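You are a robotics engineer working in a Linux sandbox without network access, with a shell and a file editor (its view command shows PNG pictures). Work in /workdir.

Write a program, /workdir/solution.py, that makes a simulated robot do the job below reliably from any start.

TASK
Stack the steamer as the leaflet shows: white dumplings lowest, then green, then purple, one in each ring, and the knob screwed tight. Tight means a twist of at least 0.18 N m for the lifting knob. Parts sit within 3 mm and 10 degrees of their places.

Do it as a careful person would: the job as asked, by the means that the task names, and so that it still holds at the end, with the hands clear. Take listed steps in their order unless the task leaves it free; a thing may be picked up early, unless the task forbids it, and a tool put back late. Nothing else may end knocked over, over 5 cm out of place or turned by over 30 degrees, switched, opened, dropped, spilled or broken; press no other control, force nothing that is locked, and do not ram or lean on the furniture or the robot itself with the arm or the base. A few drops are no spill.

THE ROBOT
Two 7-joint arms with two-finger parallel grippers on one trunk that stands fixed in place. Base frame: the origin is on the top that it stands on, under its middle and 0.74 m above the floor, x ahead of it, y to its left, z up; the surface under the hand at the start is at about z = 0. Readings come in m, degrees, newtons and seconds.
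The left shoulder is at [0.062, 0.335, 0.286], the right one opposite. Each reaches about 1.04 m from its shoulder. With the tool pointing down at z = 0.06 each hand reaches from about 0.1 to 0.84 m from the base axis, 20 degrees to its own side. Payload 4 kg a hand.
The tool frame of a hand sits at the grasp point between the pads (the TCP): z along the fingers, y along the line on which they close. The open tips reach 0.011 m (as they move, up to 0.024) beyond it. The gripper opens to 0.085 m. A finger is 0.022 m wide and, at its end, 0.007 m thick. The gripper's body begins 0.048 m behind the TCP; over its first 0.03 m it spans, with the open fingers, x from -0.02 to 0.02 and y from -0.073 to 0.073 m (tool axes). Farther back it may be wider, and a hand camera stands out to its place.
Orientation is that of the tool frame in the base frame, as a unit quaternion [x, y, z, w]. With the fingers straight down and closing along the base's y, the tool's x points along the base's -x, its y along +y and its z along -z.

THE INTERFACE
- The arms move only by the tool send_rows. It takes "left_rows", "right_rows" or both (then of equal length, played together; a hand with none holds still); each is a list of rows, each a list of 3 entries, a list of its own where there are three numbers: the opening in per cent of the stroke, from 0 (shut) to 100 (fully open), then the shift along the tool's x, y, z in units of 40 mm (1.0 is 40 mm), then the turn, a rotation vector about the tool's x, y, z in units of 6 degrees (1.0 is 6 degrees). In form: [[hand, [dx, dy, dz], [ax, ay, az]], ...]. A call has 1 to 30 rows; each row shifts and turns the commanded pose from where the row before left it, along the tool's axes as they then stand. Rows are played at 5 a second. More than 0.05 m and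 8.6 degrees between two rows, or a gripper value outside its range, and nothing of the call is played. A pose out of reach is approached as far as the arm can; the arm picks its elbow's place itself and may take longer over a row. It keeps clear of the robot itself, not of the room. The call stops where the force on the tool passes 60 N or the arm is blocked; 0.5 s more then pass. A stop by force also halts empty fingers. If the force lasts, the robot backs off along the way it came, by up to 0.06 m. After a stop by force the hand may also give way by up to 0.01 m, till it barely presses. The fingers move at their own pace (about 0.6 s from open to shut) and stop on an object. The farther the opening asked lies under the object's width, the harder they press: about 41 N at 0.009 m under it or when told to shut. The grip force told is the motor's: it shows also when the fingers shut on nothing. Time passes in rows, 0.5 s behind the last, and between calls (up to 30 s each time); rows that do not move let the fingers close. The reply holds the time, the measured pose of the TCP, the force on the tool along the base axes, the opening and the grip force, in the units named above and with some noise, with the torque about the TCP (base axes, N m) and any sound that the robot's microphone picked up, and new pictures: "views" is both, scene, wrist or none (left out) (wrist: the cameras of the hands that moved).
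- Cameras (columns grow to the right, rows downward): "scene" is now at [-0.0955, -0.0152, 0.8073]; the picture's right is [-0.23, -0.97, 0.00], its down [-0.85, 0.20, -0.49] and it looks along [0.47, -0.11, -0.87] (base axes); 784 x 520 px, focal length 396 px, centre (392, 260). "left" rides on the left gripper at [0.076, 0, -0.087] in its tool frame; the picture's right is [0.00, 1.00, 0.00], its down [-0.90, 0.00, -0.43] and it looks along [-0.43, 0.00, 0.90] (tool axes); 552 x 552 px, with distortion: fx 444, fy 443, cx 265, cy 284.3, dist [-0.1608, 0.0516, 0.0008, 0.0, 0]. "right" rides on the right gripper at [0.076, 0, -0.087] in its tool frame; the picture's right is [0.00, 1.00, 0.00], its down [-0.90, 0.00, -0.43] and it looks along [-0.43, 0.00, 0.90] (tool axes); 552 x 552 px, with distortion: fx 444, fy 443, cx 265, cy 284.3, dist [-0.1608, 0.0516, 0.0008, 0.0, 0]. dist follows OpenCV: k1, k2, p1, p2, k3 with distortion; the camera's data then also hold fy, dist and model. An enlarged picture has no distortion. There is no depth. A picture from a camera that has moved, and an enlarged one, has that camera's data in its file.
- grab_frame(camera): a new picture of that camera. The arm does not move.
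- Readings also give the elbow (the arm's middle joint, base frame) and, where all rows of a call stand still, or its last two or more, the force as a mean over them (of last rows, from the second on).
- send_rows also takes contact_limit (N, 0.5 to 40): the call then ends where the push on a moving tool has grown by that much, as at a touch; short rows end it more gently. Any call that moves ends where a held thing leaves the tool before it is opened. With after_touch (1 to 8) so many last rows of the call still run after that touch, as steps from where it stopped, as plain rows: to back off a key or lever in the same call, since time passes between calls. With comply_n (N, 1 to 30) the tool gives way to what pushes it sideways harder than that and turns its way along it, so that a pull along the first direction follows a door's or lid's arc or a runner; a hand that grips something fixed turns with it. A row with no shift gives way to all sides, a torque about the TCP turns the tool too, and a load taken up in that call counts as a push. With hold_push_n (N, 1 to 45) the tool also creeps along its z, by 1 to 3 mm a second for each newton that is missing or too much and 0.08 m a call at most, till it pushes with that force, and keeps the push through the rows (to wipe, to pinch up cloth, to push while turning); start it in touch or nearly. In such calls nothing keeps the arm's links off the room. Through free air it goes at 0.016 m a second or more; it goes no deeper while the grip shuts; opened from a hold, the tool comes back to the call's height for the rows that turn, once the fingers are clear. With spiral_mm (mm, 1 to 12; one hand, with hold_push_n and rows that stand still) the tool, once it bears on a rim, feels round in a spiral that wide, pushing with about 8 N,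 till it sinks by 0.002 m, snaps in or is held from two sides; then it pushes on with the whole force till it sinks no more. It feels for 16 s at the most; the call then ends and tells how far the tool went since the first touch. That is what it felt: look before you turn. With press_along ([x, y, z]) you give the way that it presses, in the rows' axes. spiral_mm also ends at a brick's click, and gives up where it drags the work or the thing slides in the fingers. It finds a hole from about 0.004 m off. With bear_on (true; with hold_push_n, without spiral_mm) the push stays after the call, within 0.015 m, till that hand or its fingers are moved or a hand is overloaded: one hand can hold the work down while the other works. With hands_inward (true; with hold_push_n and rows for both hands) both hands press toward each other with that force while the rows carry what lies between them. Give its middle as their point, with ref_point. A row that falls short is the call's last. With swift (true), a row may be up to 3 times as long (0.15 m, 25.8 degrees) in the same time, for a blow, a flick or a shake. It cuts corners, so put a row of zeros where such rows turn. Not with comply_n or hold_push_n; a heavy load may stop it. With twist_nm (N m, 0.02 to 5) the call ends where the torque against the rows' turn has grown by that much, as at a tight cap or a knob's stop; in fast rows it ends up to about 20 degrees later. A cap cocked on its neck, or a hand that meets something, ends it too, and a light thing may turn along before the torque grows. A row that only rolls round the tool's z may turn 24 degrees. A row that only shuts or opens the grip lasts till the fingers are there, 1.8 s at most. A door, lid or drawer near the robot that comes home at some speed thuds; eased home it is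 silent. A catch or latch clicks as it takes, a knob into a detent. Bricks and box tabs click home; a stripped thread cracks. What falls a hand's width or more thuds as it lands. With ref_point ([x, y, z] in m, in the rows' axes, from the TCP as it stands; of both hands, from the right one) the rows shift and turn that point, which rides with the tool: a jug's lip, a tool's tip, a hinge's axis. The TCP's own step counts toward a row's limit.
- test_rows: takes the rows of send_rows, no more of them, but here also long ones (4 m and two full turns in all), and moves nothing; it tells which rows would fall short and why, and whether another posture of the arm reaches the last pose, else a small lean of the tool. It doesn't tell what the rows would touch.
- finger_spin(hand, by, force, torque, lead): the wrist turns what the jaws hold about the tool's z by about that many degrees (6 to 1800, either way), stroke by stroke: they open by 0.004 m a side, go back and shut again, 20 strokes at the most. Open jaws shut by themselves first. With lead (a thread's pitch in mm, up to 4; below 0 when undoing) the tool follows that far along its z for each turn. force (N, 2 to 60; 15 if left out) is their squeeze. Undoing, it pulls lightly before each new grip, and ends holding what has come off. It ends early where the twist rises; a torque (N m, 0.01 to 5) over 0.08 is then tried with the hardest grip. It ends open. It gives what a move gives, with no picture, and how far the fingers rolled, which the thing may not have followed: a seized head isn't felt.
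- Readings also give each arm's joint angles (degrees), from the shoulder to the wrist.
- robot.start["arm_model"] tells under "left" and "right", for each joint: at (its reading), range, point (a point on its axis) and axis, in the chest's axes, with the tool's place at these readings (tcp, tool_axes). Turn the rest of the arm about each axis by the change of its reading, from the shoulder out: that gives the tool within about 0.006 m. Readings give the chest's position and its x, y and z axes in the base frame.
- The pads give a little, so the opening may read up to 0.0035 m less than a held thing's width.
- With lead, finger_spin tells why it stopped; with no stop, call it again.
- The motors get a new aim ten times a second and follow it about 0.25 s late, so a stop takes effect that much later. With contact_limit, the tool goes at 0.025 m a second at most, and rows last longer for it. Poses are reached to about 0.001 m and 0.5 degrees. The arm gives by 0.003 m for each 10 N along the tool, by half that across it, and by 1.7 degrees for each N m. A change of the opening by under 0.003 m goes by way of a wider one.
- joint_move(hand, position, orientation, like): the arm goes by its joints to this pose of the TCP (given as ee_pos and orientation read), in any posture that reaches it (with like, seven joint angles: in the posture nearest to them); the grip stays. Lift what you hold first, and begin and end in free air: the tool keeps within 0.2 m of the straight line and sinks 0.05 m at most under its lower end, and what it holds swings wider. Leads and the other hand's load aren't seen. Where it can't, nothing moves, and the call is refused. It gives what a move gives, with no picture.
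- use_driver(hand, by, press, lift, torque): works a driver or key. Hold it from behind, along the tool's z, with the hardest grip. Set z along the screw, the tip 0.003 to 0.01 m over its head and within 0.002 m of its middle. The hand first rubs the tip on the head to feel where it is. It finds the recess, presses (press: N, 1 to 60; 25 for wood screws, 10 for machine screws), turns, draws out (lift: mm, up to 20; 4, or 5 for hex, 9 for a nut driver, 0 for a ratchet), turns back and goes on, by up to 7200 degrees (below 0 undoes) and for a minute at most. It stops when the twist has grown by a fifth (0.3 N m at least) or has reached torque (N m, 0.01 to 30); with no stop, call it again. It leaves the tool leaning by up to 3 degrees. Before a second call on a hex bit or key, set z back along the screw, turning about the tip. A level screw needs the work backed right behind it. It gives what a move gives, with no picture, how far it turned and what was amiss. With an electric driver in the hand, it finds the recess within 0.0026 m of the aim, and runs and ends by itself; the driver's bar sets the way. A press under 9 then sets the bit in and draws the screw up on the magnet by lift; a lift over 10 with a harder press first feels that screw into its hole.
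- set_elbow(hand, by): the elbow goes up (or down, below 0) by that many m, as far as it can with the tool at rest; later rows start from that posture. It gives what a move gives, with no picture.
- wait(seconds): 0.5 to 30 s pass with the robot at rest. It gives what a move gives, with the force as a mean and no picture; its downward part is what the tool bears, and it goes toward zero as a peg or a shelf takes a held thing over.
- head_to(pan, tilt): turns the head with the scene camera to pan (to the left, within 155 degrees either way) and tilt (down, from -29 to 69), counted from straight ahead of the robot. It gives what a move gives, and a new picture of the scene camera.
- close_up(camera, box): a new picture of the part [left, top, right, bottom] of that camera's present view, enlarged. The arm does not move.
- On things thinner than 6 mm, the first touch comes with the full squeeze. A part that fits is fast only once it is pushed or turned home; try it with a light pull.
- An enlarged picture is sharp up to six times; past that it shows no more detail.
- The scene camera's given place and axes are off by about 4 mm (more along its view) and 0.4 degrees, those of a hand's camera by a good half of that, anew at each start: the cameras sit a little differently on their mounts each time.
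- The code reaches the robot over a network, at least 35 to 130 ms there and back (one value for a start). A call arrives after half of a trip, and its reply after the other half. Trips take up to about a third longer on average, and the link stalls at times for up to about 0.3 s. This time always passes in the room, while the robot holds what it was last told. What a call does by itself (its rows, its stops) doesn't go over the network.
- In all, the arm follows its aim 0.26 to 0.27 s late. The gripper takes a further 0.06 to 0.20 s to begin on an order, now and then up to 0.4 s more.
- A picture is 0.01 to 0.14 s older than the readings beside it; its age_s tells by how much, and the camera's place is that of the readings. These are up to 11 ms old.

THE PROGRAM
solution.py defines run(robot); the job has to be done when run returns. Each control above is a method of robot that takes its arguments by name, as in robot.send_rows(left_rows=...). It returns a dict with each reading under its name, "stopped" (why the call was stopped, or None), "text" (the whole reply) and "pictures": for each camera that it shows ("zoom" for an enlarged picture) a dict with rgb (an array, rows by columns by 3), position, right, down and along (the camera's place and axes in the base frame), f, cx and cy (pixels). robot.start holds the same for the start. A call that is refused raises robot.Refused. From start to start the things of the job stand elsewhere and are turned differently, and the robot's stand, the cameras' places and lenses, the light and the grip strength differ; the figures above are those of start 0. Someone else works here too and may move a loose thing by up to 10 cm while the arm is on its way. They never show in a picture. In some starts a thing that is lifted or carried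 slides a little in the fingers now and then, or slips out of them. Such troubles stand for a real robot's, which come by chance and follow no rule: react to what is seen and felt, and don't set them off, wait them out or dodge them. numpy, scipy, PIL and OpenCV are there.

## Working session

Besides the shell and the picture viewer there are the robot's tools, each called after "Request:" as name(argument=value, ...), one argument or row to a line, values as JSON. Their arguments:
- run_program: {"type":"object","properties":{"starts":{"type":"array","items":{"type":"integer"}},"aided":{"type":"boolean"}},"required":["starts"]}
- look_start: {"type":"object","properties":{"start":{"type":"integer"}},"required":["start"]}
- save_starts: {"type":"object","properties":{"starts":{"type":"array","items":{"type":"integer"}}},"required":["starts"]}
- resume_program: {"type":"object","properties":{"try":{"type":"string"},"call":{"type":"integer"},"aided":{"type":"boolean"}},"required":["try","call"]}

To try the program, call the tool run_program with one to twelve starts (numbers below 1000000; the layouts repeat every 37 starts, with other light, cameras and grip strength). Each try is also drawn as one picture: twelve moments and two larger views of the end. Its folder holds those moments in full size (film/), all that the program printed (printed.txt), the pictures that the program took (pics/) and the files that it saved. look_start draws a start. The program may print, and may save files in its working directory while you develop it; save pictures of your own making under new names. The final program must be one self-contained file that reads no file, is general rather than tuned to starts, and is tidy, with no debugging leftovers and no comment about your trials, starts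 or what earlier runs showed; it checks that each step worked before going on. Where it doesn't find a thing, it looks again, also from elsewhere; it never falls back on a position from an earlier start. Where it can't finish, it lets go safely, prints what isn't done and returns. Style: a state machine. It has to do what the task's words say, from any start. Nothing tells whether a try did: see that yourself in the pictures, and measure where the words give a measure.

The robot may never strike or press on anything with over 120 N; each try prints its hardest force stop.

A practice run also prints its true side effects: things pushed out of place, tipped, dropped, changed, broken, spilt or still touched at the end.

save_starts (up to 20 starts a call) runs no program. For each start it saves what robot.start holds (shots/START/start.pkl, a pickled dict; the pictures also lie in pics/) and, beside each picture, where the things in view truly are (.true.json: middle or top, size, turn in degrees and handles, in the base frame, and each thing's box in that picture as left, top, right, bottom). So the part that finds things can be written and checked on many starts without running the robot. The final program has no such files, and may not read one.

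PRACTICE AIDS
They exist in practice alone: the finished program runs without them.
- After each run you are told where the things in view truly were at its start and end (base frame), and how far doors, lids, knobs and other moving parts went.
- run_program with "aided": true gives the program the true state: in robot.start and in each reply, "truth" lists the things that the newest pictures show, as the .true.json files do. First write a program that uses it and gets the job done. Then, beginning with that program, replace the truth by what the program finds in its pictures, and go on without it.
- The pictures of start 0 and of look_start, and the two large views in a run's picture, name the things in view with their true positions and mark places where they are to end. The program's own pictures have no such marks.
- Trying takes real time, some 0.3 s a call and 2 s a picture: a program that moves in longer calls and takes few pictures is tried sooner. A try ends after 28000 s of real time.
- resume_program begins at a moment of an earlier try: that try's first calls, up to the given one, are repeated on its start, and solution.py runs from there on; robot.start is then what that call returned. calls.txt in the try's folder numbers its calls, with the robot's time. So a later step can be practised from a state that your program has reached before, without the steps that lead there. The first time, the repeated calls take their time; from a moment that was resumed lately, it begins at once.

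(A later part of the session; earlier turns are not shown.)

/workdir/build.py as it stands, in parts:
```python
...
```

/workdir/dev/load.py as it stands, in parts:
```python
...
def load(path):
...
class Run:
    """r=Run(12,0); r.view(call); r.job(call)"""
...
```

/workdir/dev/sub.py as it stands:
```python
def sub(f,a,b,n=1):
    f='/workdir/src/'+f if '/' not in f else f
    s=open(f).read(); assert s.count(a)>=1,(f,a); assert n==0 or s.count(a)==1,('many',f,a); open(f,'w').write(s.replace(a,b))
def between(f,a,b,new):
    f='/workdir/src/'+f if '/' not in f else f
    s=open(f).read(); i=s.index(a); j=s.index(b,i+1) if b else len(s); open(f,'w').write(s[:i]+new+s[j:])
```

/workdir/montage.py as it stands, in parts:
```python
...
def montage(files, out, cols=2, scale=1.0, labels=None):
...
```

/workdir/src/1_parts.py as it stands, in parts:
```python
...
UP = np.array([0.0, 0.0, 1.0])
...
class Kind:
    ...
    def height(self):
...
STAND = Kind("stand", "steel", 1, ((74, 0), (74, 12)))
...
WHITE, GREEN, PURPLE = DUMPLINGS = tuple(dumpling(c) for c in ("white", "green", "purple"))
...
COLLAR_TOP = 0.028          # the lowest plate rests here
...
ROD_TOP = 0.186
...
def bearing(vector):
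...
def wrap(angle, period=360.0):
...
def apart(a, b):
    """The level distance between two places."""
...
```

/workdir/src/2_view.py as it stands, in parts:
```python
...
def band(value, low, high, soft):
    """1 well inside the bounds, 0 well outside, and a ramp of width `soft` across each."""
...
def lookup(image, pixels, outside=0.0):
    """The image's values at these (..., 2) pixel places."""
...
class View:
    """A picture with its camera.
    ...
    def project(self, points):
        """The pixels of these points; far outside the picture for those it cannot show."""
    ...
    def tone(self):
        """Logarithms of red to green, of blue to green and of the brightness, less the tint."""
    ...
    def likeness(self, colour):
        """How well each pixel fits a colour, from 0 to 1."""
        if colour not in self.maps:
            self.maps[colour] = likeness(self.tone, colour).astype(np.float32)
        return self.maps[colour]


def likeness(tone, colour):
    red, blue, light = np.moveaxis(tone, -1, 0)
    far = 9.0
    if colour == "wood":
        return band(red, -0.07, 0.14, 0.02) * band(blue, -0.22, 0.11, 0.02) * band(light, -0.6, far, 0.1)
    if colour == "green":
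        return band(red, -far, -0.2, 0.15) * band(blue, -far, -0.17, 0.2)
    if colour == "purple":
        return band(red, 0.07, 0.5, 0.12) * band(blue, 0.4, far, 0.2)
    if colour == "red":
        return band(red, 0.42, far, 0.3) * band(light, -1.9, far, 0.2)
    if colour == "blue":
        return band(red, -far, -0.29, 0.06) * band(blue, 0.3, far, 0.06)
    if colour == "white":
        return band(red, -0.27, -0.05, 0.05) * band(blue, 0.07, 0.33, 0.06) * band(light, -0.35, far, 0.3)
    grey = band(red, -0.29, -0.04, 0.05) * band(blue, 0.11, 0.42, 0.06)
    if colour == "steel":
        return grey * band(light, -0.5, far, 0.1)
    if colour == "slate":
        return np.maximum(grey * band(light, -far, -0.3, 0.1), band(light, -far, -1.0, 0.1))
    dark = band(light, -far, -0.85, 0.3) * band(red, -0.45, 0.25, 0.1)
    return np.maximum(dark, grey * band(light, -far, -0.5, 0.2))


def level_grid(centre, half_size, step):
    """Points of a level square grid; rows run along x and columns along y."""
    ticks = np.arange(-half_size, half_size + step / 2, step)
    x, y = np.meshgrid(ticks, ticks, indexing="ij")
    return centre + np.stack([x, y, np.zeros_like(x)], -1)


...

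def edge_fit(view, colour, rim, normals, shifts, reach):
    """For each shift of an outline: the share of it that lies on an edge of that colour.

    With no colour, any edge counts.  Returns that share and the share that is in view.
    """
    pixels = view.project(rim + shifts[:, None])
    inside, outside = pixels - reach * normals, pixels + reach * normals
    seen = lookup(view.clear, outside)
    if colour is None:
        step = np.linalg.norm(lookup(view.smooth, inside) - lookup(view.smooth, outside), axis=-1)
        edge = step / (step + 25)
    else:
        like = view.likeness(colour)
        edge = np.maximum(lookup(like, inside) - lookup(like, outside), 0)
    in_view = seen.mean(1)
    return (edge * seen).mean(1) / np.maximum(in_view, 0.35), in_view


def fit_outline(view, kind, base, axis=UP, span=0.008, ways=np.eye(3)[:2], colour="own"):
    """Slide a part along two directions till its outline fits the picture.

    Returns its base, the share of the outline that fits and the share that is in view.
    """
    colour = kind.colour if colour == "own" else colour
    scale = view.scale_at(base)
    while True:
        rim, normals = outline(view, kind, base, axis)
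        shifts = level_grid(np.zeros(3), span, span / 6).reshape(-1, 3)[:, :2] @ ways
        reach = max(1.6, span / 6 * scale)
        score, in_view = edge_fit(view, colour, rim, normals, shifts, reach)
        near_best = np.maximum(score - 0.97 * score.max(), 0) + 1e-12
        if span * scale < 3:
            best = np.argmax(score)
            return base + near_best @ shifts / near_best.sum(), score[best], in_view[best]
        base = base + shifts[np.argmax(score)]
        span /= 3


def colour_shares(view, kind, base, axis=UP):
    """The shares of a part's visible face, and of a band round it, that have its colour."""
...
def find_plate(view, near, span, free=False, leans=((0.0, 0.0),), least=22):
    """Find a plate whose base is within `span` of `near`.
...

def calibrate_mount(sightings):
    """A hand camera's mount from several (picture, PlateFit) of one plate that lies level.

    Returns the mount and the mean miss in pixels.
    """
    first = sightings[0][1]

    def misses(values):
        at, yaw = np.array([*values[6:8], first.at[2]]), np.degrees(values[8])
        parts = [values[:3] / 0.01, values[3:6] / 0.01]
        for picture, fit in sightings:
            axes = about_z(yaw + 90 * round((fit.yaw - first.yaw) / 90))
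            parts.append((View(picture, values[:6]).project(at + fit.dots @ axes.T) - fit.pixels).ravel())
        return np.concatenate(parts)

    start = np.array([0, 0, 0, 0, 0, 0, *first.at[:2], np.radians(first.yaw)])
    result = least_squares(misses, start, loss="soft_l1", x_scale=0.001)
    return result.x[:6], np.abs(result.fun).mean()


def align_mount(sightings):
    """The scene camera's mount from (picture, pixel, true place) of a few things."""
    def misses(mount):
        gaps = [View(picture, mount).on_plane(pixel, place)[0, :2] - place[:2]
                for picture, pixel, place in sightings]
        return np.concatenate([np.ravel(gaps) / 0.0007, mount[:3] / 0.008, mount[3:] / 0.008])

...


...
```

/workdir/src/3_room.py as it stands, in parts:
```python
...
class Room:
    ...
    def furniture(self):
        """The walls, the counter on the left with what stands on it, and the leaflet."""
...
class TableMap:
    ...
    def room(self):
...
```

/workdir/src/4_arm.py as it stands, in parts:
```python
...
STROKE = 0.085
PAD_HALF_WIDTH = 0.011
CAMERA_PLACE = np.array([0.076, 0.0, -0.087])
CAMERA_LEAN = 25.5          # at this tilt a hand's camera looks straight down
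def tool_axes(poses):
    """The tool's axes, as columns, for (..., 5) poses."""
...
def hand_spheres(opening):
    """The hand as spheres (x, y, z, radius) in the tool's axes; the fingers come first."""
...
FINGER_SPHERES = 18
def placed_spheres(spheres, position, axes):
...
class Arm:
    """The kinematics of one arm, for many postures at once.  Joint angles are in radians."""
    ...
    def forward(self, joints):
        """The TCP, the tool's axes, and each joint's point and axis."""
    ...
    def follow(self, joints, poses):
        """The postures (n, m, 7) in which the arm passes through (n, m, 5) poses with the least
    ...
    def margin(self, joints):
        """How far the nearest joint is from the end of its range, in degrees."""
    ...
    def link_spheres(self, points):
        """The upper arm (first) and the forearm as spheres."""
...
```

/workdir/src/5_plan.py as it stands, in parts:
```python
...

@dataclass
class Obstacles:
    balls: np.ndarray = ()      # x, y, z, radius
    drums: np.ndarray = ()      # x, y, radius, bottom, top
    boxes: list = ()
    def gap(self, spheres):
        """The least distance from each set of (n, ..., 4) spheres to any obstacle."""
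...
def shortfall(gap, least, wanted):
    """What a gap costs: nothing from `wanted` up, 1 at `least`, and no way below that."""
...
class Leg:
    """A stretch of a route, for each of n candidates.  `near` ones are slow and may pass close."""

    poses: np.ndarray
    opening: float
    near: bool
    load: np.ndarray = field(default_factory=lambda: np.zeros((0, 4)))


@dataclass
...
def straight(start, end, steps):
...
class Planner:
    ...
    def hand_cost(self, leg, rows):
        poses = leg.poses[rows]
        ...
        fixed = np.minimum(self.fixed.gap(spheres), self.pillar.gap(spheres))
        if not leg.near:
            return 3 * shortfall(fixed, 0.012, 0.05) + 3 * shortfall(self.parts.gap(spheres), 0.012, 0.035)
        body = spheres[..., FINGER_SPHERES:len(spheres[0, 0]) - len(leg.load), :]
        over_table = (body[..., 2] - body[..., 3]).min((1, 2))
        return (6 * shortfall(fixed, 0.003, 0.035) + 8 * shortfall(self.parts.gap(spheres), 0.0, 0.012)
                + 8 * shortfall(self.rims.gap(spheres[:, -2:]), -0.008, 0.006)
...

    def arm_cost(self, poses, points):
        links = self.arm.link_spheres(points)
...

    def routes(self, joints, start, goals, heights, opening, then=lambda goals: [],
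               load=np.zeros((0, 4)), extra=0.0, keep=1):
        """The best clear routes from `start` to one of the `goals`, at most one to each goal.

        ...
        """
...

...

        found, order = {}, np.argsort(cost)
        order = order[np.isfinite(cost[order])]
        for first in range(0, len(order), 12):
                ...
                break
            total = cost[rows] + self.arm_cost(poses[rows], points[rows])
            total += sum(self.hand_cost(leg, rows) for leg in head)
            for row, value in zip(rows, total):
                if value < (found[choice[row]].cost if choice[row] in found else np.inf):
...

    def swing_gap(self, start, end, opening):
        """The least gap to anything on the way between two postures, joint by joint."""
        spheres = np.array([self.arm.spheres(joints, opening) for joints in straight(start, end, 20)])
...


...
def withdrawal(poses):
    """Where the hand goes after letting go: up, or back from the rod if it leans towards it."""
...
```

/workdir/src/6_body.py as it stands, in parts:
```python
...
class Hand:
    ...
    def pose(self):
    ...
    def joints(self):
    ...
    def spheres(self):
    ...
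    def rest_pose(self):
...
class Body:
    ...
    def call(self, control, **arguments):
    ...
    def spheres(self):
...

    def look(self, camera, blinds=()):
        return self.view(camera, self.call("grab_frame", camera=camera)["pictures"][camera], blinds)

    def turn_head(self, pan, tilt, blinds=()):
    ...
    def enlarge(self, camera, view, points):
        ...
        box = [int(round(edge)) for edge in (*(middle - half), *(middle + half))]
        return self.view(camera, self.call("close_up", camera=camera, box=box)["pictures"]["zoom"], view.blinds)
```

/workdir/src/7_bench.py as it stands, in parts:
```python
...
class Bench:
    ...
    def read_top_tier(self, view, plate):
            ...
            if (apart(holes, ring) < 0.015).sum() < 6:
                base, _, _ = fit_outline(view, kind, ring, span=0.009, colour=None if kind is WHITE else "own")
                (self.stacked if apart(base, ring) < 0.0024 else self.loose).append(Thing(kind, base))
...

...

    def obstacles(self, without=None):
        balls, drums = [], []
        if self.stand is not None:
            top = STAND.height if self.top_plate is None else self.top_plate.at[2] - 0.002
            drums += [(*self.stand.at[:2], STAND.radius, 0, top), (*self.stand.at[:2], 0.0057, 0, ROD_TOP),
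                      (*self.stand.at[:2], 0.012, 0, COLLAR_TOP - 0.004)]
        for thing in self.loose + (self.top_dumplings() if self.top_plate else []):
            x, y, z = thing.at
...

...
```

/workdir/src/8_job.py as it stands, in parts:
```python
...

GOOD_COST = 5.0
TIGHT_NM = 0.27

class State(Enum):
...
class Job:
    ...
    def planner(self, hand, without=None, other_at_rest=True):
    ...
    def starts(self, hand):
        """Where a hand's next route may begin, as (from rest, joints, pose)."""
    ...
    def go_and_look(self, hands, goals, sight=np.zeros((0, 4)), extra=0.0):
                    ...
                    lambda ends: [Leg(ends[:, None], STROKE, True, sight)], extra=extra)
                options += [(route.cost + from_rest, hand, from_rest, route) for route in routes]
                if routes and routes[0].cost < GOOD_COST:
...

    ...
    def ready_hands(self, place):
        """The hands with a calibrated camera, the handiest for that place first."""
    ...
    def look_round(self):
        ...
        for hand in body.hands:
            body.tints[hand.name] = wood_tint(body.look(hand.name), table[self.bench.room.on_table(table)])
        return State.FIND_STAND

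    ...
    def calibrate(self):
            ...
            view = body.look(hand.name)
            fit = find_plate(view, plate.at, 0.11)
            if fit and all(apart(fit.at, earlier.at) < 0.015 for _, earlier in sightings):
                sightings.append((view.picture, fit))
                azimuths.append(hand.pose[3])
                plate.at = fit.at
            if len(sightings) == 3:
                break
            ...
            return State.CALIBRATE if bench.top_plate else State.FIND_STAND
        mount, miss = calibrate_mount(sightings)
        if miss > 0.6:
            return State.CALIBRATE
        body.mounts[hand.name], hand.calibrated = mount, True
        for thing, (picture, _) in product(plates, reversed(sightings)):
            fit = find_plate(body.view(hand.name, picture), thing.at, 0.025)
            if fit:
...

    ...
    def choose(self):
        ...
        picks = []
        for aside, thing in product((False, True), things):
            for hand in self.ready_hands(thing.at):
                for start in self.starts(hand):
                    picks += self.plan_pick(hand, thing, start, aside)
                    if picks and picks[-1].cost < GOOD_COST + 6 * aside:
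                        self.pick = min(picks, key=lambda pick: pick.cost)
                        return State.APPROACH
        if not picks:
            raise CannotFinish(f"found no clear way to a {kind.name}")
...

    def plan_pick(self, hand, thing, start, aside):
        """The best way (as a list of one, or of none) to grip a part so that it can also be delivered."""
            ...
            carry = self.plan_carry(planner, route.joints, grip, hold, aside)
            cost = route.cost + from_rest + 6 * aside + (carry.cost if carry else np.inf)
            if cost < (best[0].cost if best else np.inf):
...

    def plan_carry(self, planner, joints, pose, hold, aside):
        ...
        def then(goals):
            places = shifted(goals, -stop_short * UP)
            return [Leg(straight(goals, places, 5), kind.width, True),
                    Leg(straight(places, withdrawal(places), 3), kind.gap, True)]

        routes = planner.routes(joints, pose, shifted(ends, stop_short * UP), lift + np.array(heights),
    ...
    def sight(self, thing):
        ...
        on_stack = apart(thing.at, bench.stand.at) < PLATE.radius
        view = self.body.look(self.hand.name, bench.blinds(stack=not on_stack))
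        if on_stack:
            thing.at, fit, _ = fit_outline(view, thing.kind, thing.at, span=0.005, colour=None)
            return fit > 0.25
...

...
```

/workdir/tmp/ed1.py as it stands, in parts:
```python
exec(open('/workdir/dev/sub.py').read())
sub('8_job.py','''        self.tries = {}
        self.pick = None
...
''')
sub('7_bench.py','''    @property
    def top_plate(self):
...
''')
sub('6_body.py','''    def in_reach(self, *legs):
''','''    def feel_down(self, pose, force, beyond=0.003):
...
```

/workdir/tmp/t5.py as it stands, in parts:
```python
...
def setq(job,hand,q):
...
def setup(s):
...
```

```bash
cd /workdir; cat > tmp/ed.py <<'EOF'
exec(open('/workdir/dev/sub.py').read())
between('2_view.py','def calibrate_mount(sightings):','def align_mount','''def calibrate_mount(sightings, height):
    """A hand camera's mount from several (view, PlateFit) of one plate that lies level at that height.

    Returns the mount and the worst miss, counted in the arm's usual errors.
    """
    def misses(mount):
        places, turns = [], []
        for view, fit in sightings:
            mounted = View(view.picture, mount)
            turn = mounted.axes @ view.axes.T
            axes = turn @ fit.axes
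            places.append(mounted.position + turn @ (fit.at - view.position))
            turns.append([*axes[:2, 2], np.radians(wrap(bearing(axes[:, 0]) - sightings[0][1].yaw, 90))])
        places = places - np.append(np.mean(places, 0)[:2], height)
        turns = turns - np.mean(turns, 0) * UP
        return np.concatenate([places.ravel() / 0.0004, turns.ravel() / 0.0026, mount[:3] / 0.0025, mount[3:] / 0.004])

    result = least_squares(misses, np.zeros(6), x_scale=0.001)
    return result.x, np.abs(result.fun[:-6]).max()


''')
sub('2_view.py','''            self.maps[colour] = likeness(self.tone, colour).astype(np.float32)
        return self.maps[colour]
''','''            self.maps[colour] = likeness(self.tone, colour).astype(np.float32)
        return self.maps[colour]

    def relief(self, colour):
        """A map that falls by about 1 or more across the edge of a part of that colour."""
        if (colour, "relief") not in self.maps:
            self.maps[colour, "relief"] = relief(self.tone, colour).astype(np.float32)
        return self.maps[colour, "relief"]
''')
sub('2_view.py','''        return band(red, -0.27, -0.05, 0.05) * band(blue, 0.07, 0.33, 0.06) * band(light, -0.35, far, 0.3)
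''','''        return band(red, -0.27, -0.04, 0.05) * band(blue, 0.04, 0.33, 0.06) * band(light, -0.55, far, 0.2)
''')
sub('2_view.py','''def level_grid(''','''def relief(tone, colour):
    red, blue, light = np.moveaxis(tone, -1, 0)
    if colour == "white":
        return -np.sqrt(((red + 0.12) / 0.09) ** 2 + ((blue - 0.15) / 0.09) ** 2 + (np.minimum(light + 0.2, 0) / 0.35) ** 2)
    if colour == "black":
        return likeness(tone, colour) - light / 0.8
    return likeness(tone, colour)


def level_grid(''')
between('2_view.py','def edge_fit(','def fit_outline','''def edge_fit(view, colour, rim, normals, shifts, reach):
    """For each shift of an outline: the share of it that lies on an edge of that colour, and the
    share that is in view."""
    pixels = view.project(rim + shifts[:, None])
    inside, outside = pixels - reach * normals, pixels + reach * normals
    seen = lookup(view.clear, outside)
    edge = np.tanh(1.5 * np.maximum(lookup(view.relief(colour), inside) - lookup(view.relief(colour), outside), 0))
    in_view = seen.mean(1)
    return (edge * seen).mean(1) / np.maximum(in_view, 0.35), in_view


''')
sub('2_view.py',''', ways=np.eye(3)[:2], colour="own"):''',''', ways=np.eye(3)[:2]):''')
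sub('2_view.py','''    colour = kind.colour if colour == "own" else colour
''','')
sub('2_view.py','edge_fit(view, colour, rim, normals, shifts, reach)\n        near','edge_fit(view, kind.colour, rim, normals, shifts, reach)\n        near')
sub('7_bench.py',', colour=None if kind is WHITE else "own")',')')
sub('8_job.py',', span=0.005, colour=None)',', span=0.005)')
sub('4_arm.py','CAMERA_PLACE = np.array([0.076, 0.0, -0.087])','CAMERA_PLACE = np.array([0.0757, 0.0, -0.0873])')
sub('6_body.py','''    def look(self, camera, blinds=()):
        return self.view(camera, self.call("grab_frame", camera=camera)["pictures"][camera], blinds)
''','''    def look(self, hand, blinds=()):
        """A new view from a hand.  Its camera's place is reckoned from the TCP, by which the hand is led."""
        picture = self.call("grab_frame", camera=hand.name)["pictures"][hand.name]
        position, axes = hand.frame
        return self.view(hand.name, {**picture, "position": position + axes @ CAMERA_PLACE}, blinds)
''')
sub('6_body.py','''        return self.view(camera, self.call("close_up", camera=camera, box=box)["pictures"]["zoom"], view.blinds)
''','''        picture = self.call("close_up", camera=camera, box=box)["pictures"]["zoom"]
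        return self.view(camera, {**picture, "position": view.picture["position"]}, view.blinds)
''')
s=open('/workdir/src/8_job.py').read().replace('.look(hand.name','.look(hand').replace('.look(self.hand.name','.look(self.hand'); open('/workdir/src/8_job.py','w').write(s)
sub('8_job.py','''            fit = find_plate(view, plate.at, 0.11)
            if fit and all(apart(fit.at, earlier.at) < 0.015 for _, earlier in sightings):
                sightings.append((view.picture, fit))
                azimuths.append(hand.pose[3])
                plate.at = fit.at
''','''            fit = find_plate(view, plate.at, 0.11, free=True, least=40)
            if fit and all(apart(fit.at, earlier.at) < 0.015 for _, earlier in sightings):
                sightings.append((view, fit))
                azimuths.append(hand.pose[3])
                plate.at = np.append(fit.at[:2], plate.at[2])
''')
sub('8_job.py','''        mount, miss = calibrate_mount(sightings)
        if miss > 0.6:''','''        mount, miss = calibrate_mount(sightings, plate.at[2])
        if miss > 3.5:''')
sub('8_job.py','''        for thing, (picture, _) in product(plates, reversed(sightings)):
            fit = find_plate(body.view(hand.name, picture), thing.at, 0.025)''','''        for thing, (view, _) in product(plates, reversed(sightings)):
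            fit = find_plate(body.view(hand.name, view.picture), thing.at, 0.025)''')
# planner
sub('5_plan.py','''    """A stretch of a route, for each of n candidates.  `near` ones are slow and may pass close."""
''','''    """A stretch of a route, for each of n candidates.

    `near` ones are slow and may pass close.  `parts` stands in for the planner's own.
    """
''')
sub('5_plan.py','''    load: np.ndarray = field(default_factory=lambda: np.zeros((0, 4)))
''','''    load: np.ndarray = field(default_factory=lambda: np.zeros((0, 4)))
    parts: Obstacles = None
''')
sub('5_plan.py','''        if not leg.near:
            return 3 * shortfall(fixed, 0.012, 0.05) + 3 * shortfall(self.parts.gap(spheres), 0.012, 0.035)
''','''        parts = (leg.parts or self.parts).gap(spheres)
        if not leg.near:
            return 3 * shortfall(fixed, 0.012, 0.05) + 3 * shortfall(parts, 0.012, 0.035)
''')
sub('5_plan.py','8 * shortfall(self.parts.gap(spheres), 0.0, 0.012)','8 * shortfall(parts, 0.0, 0.012)')
sub('7_bench.py','''    def obstacles(self, without=None):
''','''    def obstacles(self, without=None, rod=True):
''')
sub('7_bench.py','''            drums += [(*self.stand.at[:2], STAND.radius, 0, top), (*self.stand.at[:2], 0.0057, 0, ROD_TOP),
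                      (*self.stand.at[:2], 0.012, 0, COLLAR_TOP - 0.004)]
''','''            drums += [(*self.stand.at[:2], STAND.radius, 0, top), (*self.stand.at[:2], 0.012, 0, COLLAR_TOP - 0.004)]
            drums += [(*self.stand.at[:2], 0.0057, 0, ROD_TOP)] if rod else []
''')
sub('8_job.py','''            return [Leg(straight(goals, places, 5), kind.width, True),
                    Leg(straight(places, withdrawal(places), 3), kind.gap, True)]
''','''            parts = bench.obstacles(rod=aside or kind in DUMPLINGS)
            return [Leg(straight(goals, places, 5), kind.width, True, parts=parts),
                    Leg(straight(places, withdrawal(places), 3), kind.gap, True, parts=parts)]
''')
sub('8_job.py','GOOD_COST = 5.0\n','GOOD_COST = 4.5             # a route that costs less is taken without looking further\nREST_COST = 2.5             # of going by way of the rest posture\nASIDE_COST = 11.0           # of first moving a part to a free spot\n')
sub('8_job.py','route.cost + from_rest, hand','route.cost + REST_COST * from_rest, hand')
sub('8_job.py','route.cost + from_rest + 6 * aside','route.cost + REST_COST * from_rest + ASIDE_COST * aside')
sub('8_job.py','''        for aside, thing in product((False, True), things):
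            for hand in self.ready_hands(thing.at):
                for start in self.starts(hand):
                    picks += self.plan_pick(hand, thing, start, aside)
                    if picks and picks[-1].cost < GOOD_COST + 6 * aside:
                        self.pick = min(picks, key=lambda pick: pick.cost)
                        return State.APPROACH
''','''        for aside, thing, hand, start in ((aside, thing, hand, start) for aside in (False, True) for thing in things
                                          for hand in self.ready_hands(thing.at) for start in self.starts(hand)):
            if any(pick.cost < GOOD_COST + ASIDE_COST * aside for pick in picks):
                break
            picks += self.plan_pick(hand, thing, start, aside)
''')
EOF
python tmp/ed.py; cat > tmp/t.py <<'EOF'
exec(open('/workdir/dev/load.py').read())
a,b=Run(12,0),Run(12,12)
for r,c,p in ((a,65,(0.334,-0.258,0.004)),(a,72,(0.131,-0.131,0)),(a,77,(0.56,-0.396,0)),(a,82,(0.39,-0.513,0)),(b,136,(0.411,-0.145,0.004)),(b,139,(0.178,-0.147,0)),(b,134,(0.411,-0.145,0.004)),(a,124,(0.29,-0.098,0.03)),(a,126,(0.29,-0.098,0.03)),(a,121,(0.29,-0.098,0.03)),(a,121,(0.38,-0.117,0.03)),(a,142,(0.38,-0.117,0.03)),(a,142,(0.343,-0.062,0.03)),(a,98,(0.38,-0.117,0.03))):
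    v=r.view(c); p=np.array(p); q,f,s=fit_outline(v,WHITE,p); print(c,((q-p)*1000).round(1),round(f,2),np.round(colour_shares(v,WHITE,p),2))
ims=[]
for c,p in ((121,(0.334,-0.107,0.03)),(142,(0.334,-0.107,0.03)),(126,(0.31,-0.1,0.03))):
    v=a.view(c); u,w=v.project(np.array(p)).astype(int); sl=np.s_[w-120:w+120,u-120:u+120]
    ims+=[v.picture['rgb'][sl][...,::-1],cv2.cvtColor(np.clip(255+v.relief('white')[sl]*90,0,255).astype('u1'),cv2.COLOR_GRAY2BGR),cv2.cvtColor(np.clip(128+(v.tone[sl][...,1]-0.2)*800,0,255).astype('u1'),cv2.COLOR_GRAY2BGR)]
montage(ims,'tmp/m1.png',3,1.8)
EOF
python tmp/t.py
```

```text
65 [-0.5 -1.7  0. ] 0.97 [0.93 0.  ]
72 [-1.3 -1.1  0. ] 0.92 [0.85 0.  ]
77 [ 2.4 -0.3  0. ] 0.87 [0.91 0.  ]
82 [ 0.2 -2.5  0. ] 0.98 [1. 0.]
136 [-0.2 -0.3  0. ] 1.0 [0.91 0.  ]
139 [ 0.1 -0.6  0. ] 0.99 [0.99 0.  ]
134 [-0.1  0.2  0. ] 1.0 [1. 0.]
124 [ 0.5 -1.9  0. ] 0.77 [1.   0.97]
126 [ 1.7 -2.9  0. ] 0.7 [0.99 0.76]
121 [ 0.  -0.6  0. ] 0.88 [1.   0.95]
121 [0.1 0.  0. ] 0.81 [1.   0.97]
142 [0.2 0.4 0. ] 0.77 [1.   0.98]
142 [ 0.5 -0.   0. ] 0.83 [1.   0.94]
98 [-0.2 -0.2  0. ] 0.78 [1.   0.98]
```

View /workdir/tmp/m1.png

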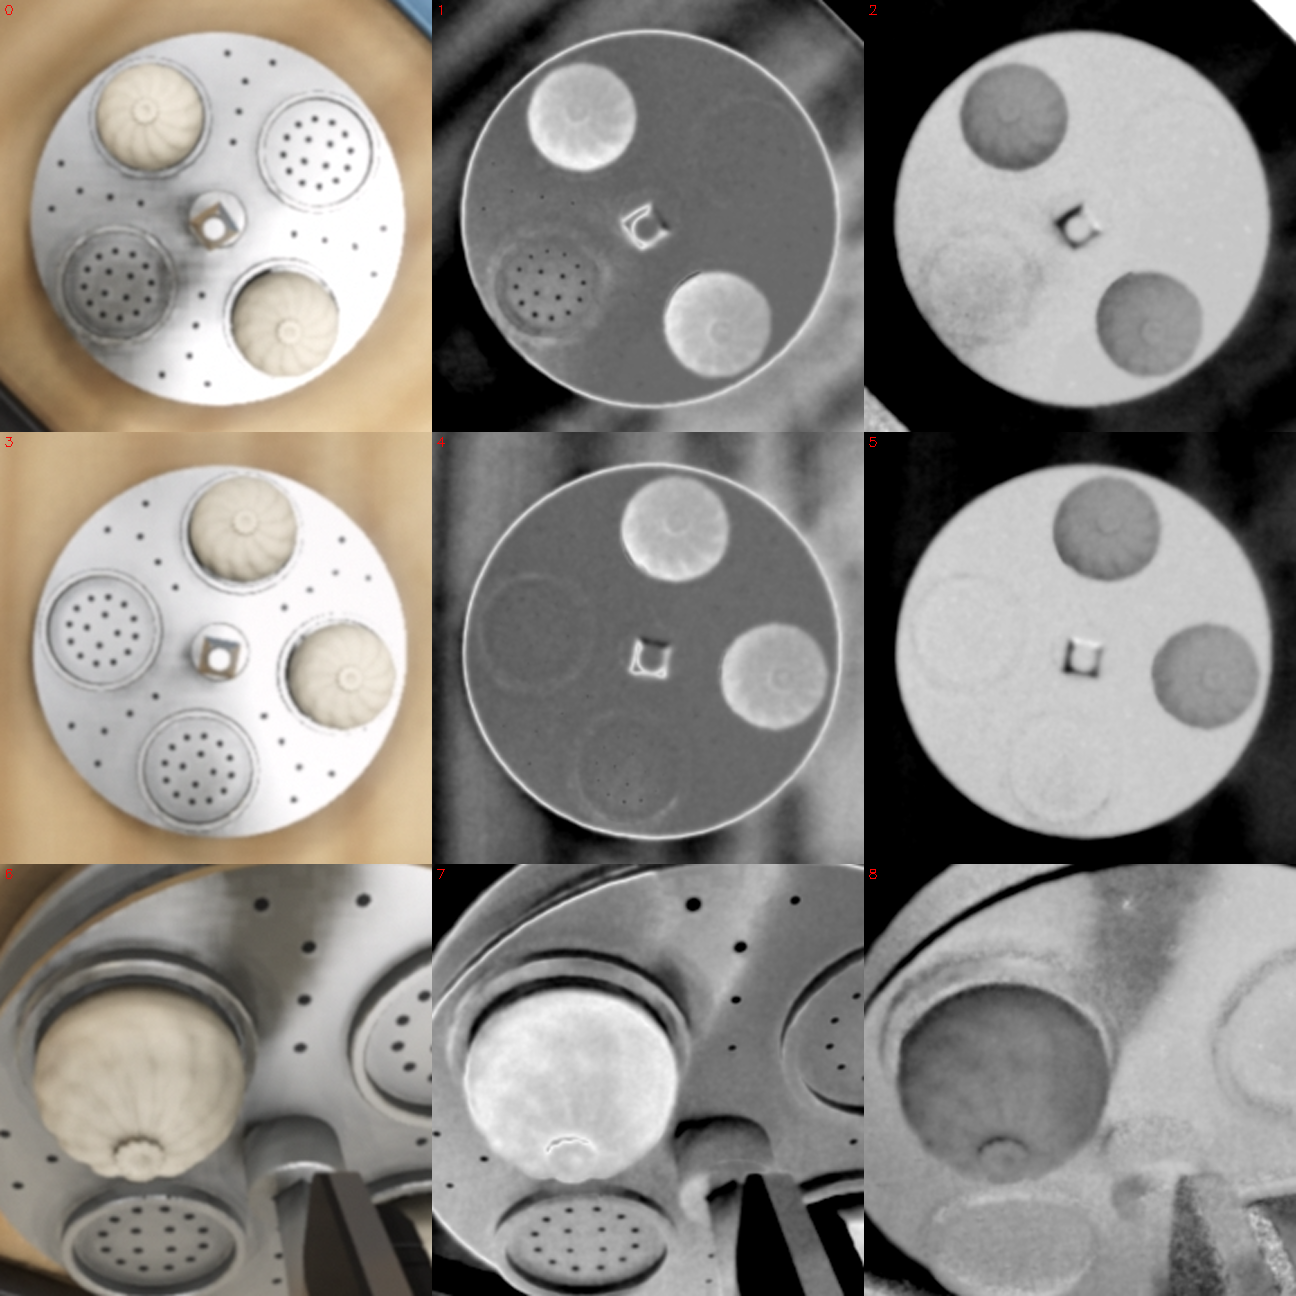

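```bash
cd /workdir; cat > tmp/t.py <<'EOF'
__name__='x'; exec(open('/workdir/tmp/t5.py').read())
for s in (7,16,19,12,14,15):
    job=setup(s); l,h=job.body.hands; setq(job,l,l.rest)
    P=job.planner(h,other_at_rest=False); print(s,h.pose.round(3),np.degrees(h.joints),'margin',h.arm.margin(h.joints).round(),'rest',h.rest_pose().round(3),np.degrees(h.rest)[0],'room',job.bench.room.right.round(3),job.bench.room.back.round(3))
    sp=h.spheres(); print('   gaps now',[round(float(Obstacles(boxes=[b]).gap(sp[None])[0]),3) for b in job.bench.room.furniture()],'swing',P.swing_gap(h.joints,h.rest,STROKE))
    for turn in (-360,0,360):
        e=h.rest_pose().copy(); e[3]=h.pose[3]+wrap(e[3]-h.pose[3])+turn
        poses=straight(h.pose[None],e[None],20); q,pts,ok=h.arm.follow(h.joints[None],poses)
        print('    ',round(e[3]-h.pose[3]),ok,h.arm.margin(q).min().round(),P.arm_cost(poses,pts),P.hand_cost(Leg(poses,STROKE,False),[0]),np.degrees(q[0,-1]).round())
EOF
python tmp/t.py
```

```text
7 [  0.457  -0.294   0.335 180.      0.   ] [-44.   32.7 -83.   86.   32.5  89.5 142. ] margin 27.0 rest [  0.2    -0.409   0.448 -29.997   0.005] -29.999999999999996 room -0.591 0.799
   gaps now [0.285, 0.035, 0.833, 0.903, 0.259, 0.299] swing 0.048498824
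     -210 [False] 4.0 [0.2483] [0.] [-117.  -33.  -31.   95.  -18.  113.   53.]
     150 [ True] -62.0 [inf] [0.] [ -59.   54. -161.   96.   22.  135.  237.]
     510 [ True] -253.0 [inf] [0.] [  53.   38. -206.   97.  -18.  117.  428.]
16 [  0.475  -0.357   0.321 180.      0.   ] [  38.4   20.8   60.5   88.1  -18.2   81.7 -156.9] margin 18.0 rest [  0.2    -0.409   0.448 -30.003  -0.004] -29.999999999999996 room -0.594 0.805
   gaps now [0.273, 0.161, 0.872, 0.866, 0.269, 0.307] swing 0.058175072
     -210 [ True] -122.0 [0.] [0.] [  58.   36.  154.   97.  -17.  116. -297.]
     150 [ True] 3.0 [inf] [0.] [ 63. -36.  31.  97.  20. 114. -59.]
     510 [ True] -87.0 [inf] [0.] [ 99. -49.  24.  97.  23. 128. 262.]
19 [  0.416  -0.35    0.336 179.885  -0.115] [113.1 -31.7  82.2  95.7  31.5  89.2 147.2] margin 28.0 rest [  0.2    -0.409   0.448 -30.002  -0.001] -29.999999999999996 room -0.597 0.796
   gaps now [0.323, 0.009, 0.866, 0.936, 0.308, 0.34] swing -0.001360409
     -210 [ True] 11.0 [3.2068] [0.] [ 16. -24.  22.  97.   9. 106. -24.]
     150 [ True] -58.0 [inf] [0.] [119. -55.  16.  96.  18. 136. 233.]
     510 [ True] -244.0 [inf] [0.] [237. -35. -31.  95. -19. 115. 419.]
12 [  0.421  -0.51    0.358 180.      0.   ] [   7.3   14.4   45.2   84.1  -10.2   85.7 -142.3] margin 31.0 rest [  0.2    -0.409   0.448 -29.998   0.006] -29.999999999999996 room -0.6 0.793
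   gaps now [0.315, 0.015, 0.88, 0.936, 0.376, 0.41] swing 0.016875267
     -210 [ True] -199.0 [0.] [1.9431] [  -1.  -22.   14.   96.    5.  105. -374.]
     150 [ True] 10.0 [0.] [1.9632] [ 31. -27.  27.  97.  12. 107. -33.]
     510 [ True] -123.0 [inf] [inf] [ 66. -38.  31.  97.  20. 115. 298.]
14 [  0.379  -0.261   0.349 180.      0.   ] [121.1 -29.9  74.8  98.3  28.8  90.2 131.6] margin 27.0 rest [  0.2    -0.409   0.448 -29.992   0.002] -29.999999999999996 room -0.597 0.784
   gaps now [0.348, 0.033, 0.798, 0.863, 0.318, 0.349] swing 0.011013992
     -210 [ True] 11.0 [0.4283] [0.] [ 23. -25.  24.  97.  10. 106. -28.]
     150 [ True] -39.0 [inf] [0.] [131. -57.  10.  96.  13. 139. 214.]
     510 [ True] -226.0 [inf] [0.] [257. -28. -30.  95. -14. 109. 401.]
15 [   0.44    -0.32     0.294 -179.885   -0.115] [-127.7  -47.1  -74.8   95.3  -45.5   97.3 -128. ] margin 20.0 rest [  0.2    -0.409   0.448 -29.999  -0.007] -29.999999999999996 room -0.606 0.817
   gaps now [0.321, 0.211, 0.711, 0.703, 0.26, 0.286] swing 0.082259364
     -210 [ True] -63.0 [2.5256] [0.] [-176.  -53.  -16.   96.  -19.  135. -238.]
     150 [ True] 12.0 [0.] [0.] [-61. -21. -16.  96.  -6. 105.  15.]
     510 [ True] -25.0 [inf] [0.] [ -27.   58. -177.   96.    4.  142.  182.]
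```

```bash
cd /workdir; cat > tmp/ed.py <<'EOF'
exec(open('/workdir/dev/sub.py').read())
between('5_plan.py','    def arm_cost(','    def routes(','''    def arm_gap(self, points):
        links = self.arm.link_spheres(points)
        moving, fore = links[..., 1:, :], links[..., Arm.UPPER_SPHERES:, :]
        return np.minimum.reduce([self.fixed.gap(moving), self.parts.gap(moving), self.pillar.gap(fore)])

    def arm_cost(self, poses, points, least):
        upper = self.arm.link_spheres(points)[..., 1:Arm.UPPER_SPHERES, :]
        hand = placed_spheres(hand_spheres(0.06)[FINGER_SPHERES::2], poses[..., :3], tool_axes(poses))
        own = (np.linalg.norm(hand[..., :, None, :3] - upper[..., None, :, :3], axis=-1)
               - hand[..., :, None, 3] - upper[..., None, :, 3]).min((1, 2, 3))
        return 6 * shortfall(self.arm_gap(points), least, 0.05) + 3 * shortfall(own, 0.01, 0.04)

''')
sub('5_plan.py','''        found, order = {}, np.argsort(cost)
''','''        # A hand or arm that is already too close to something must still be able to leave.
        least = min(0.012, self.arm_gap(self.arm.forward(joints[None])[2])[0] - 0.003)
        stuck = np.isinf(self.hand_cost(Leg(start[None, None], opening, True), [0])[0])
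        found, order = {}, np.argsort(cost)
''')
sub('5_plan.py','''            total = cost[rows] + self.arm_cost(poses[rows], points[rows])
            total += sum(self.hand_cost(leg, rows) for leg in head)
''','''            total = cost[rows] + self.arm_cost(poses[rows], points[rows], least)
            total += sum(self.hand_cost(leg, rows) for leg in head[int(stuck):])
''')
between('5_plan.py','\n    def swing_gap(','\n\n@dataclass\nclass Hold','')
EOF
python tmp/ed.py; python build.py dev;  (OMP_NUM_THREADS=1 timeout 900 python tmp/t5.py 6 7 > tmp/o1.txt 2>&1 &) ; OMP_NUM_THREADS=1 timeout 550 python tmp/t5.py 16 19; sleep 5; cat tmp/o1.txt
```

```text
2204 lines
16 parkl:2 parkr:NONE plR3(0s)i0 whR1(0s)i0 whR1(0s)i0 whR2(0s)i0 whR2(0s)i0 slR^6(2s)i0 plR2(0s)i0 grR1(0s)i0 grR1(0s)i0 grR1(0s)i0 grR2(0s)i0 slR9(1s)i0 plR2(0s)i0 puR1(0s)i0 puR2(0s)i0 puR2(0s)i0 puR1(0s)i0 slR^10(0s)i1 knR2(0s)i0 total 11s
19 parkl:2 parkr:8 plR3(0s)i0 whL4(2s)i0 whR3(0s)i0 whR2(0s)i0 whR1(0s)i0 slR2(1s)i0 plR2(0s)i1 grR2(0s)i0 grR3(0s)i0 grR2(0s)i0 grR2(0s)i0 slR2(1s)i0 plR2(0s)i0 puR1(0s)i0 puR1(0s)i0 puR2(0s)i0 puR2(0s)i0 slR*12(2s) slR14(0s)i0 knR4(1s)i0 total 15s
6 parkl:3 parkr:3 plL5(1s)i0 whL2(0s)i1 whL1(0s)i0 whL3(1s)i0 whL6(2s)i1 slL^6(1s)i0 plL2(0s)i0 grL^5(7s)i0 grL2(1s)i0 grL3(1s)i0 grL6(2s)i3 slL^14(0s)i0 plL2(0s)i0 puL^5(7s)i0 puL1(0s)i0 puL2(1s)i0 puL3(1s)i1 total 28s
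```

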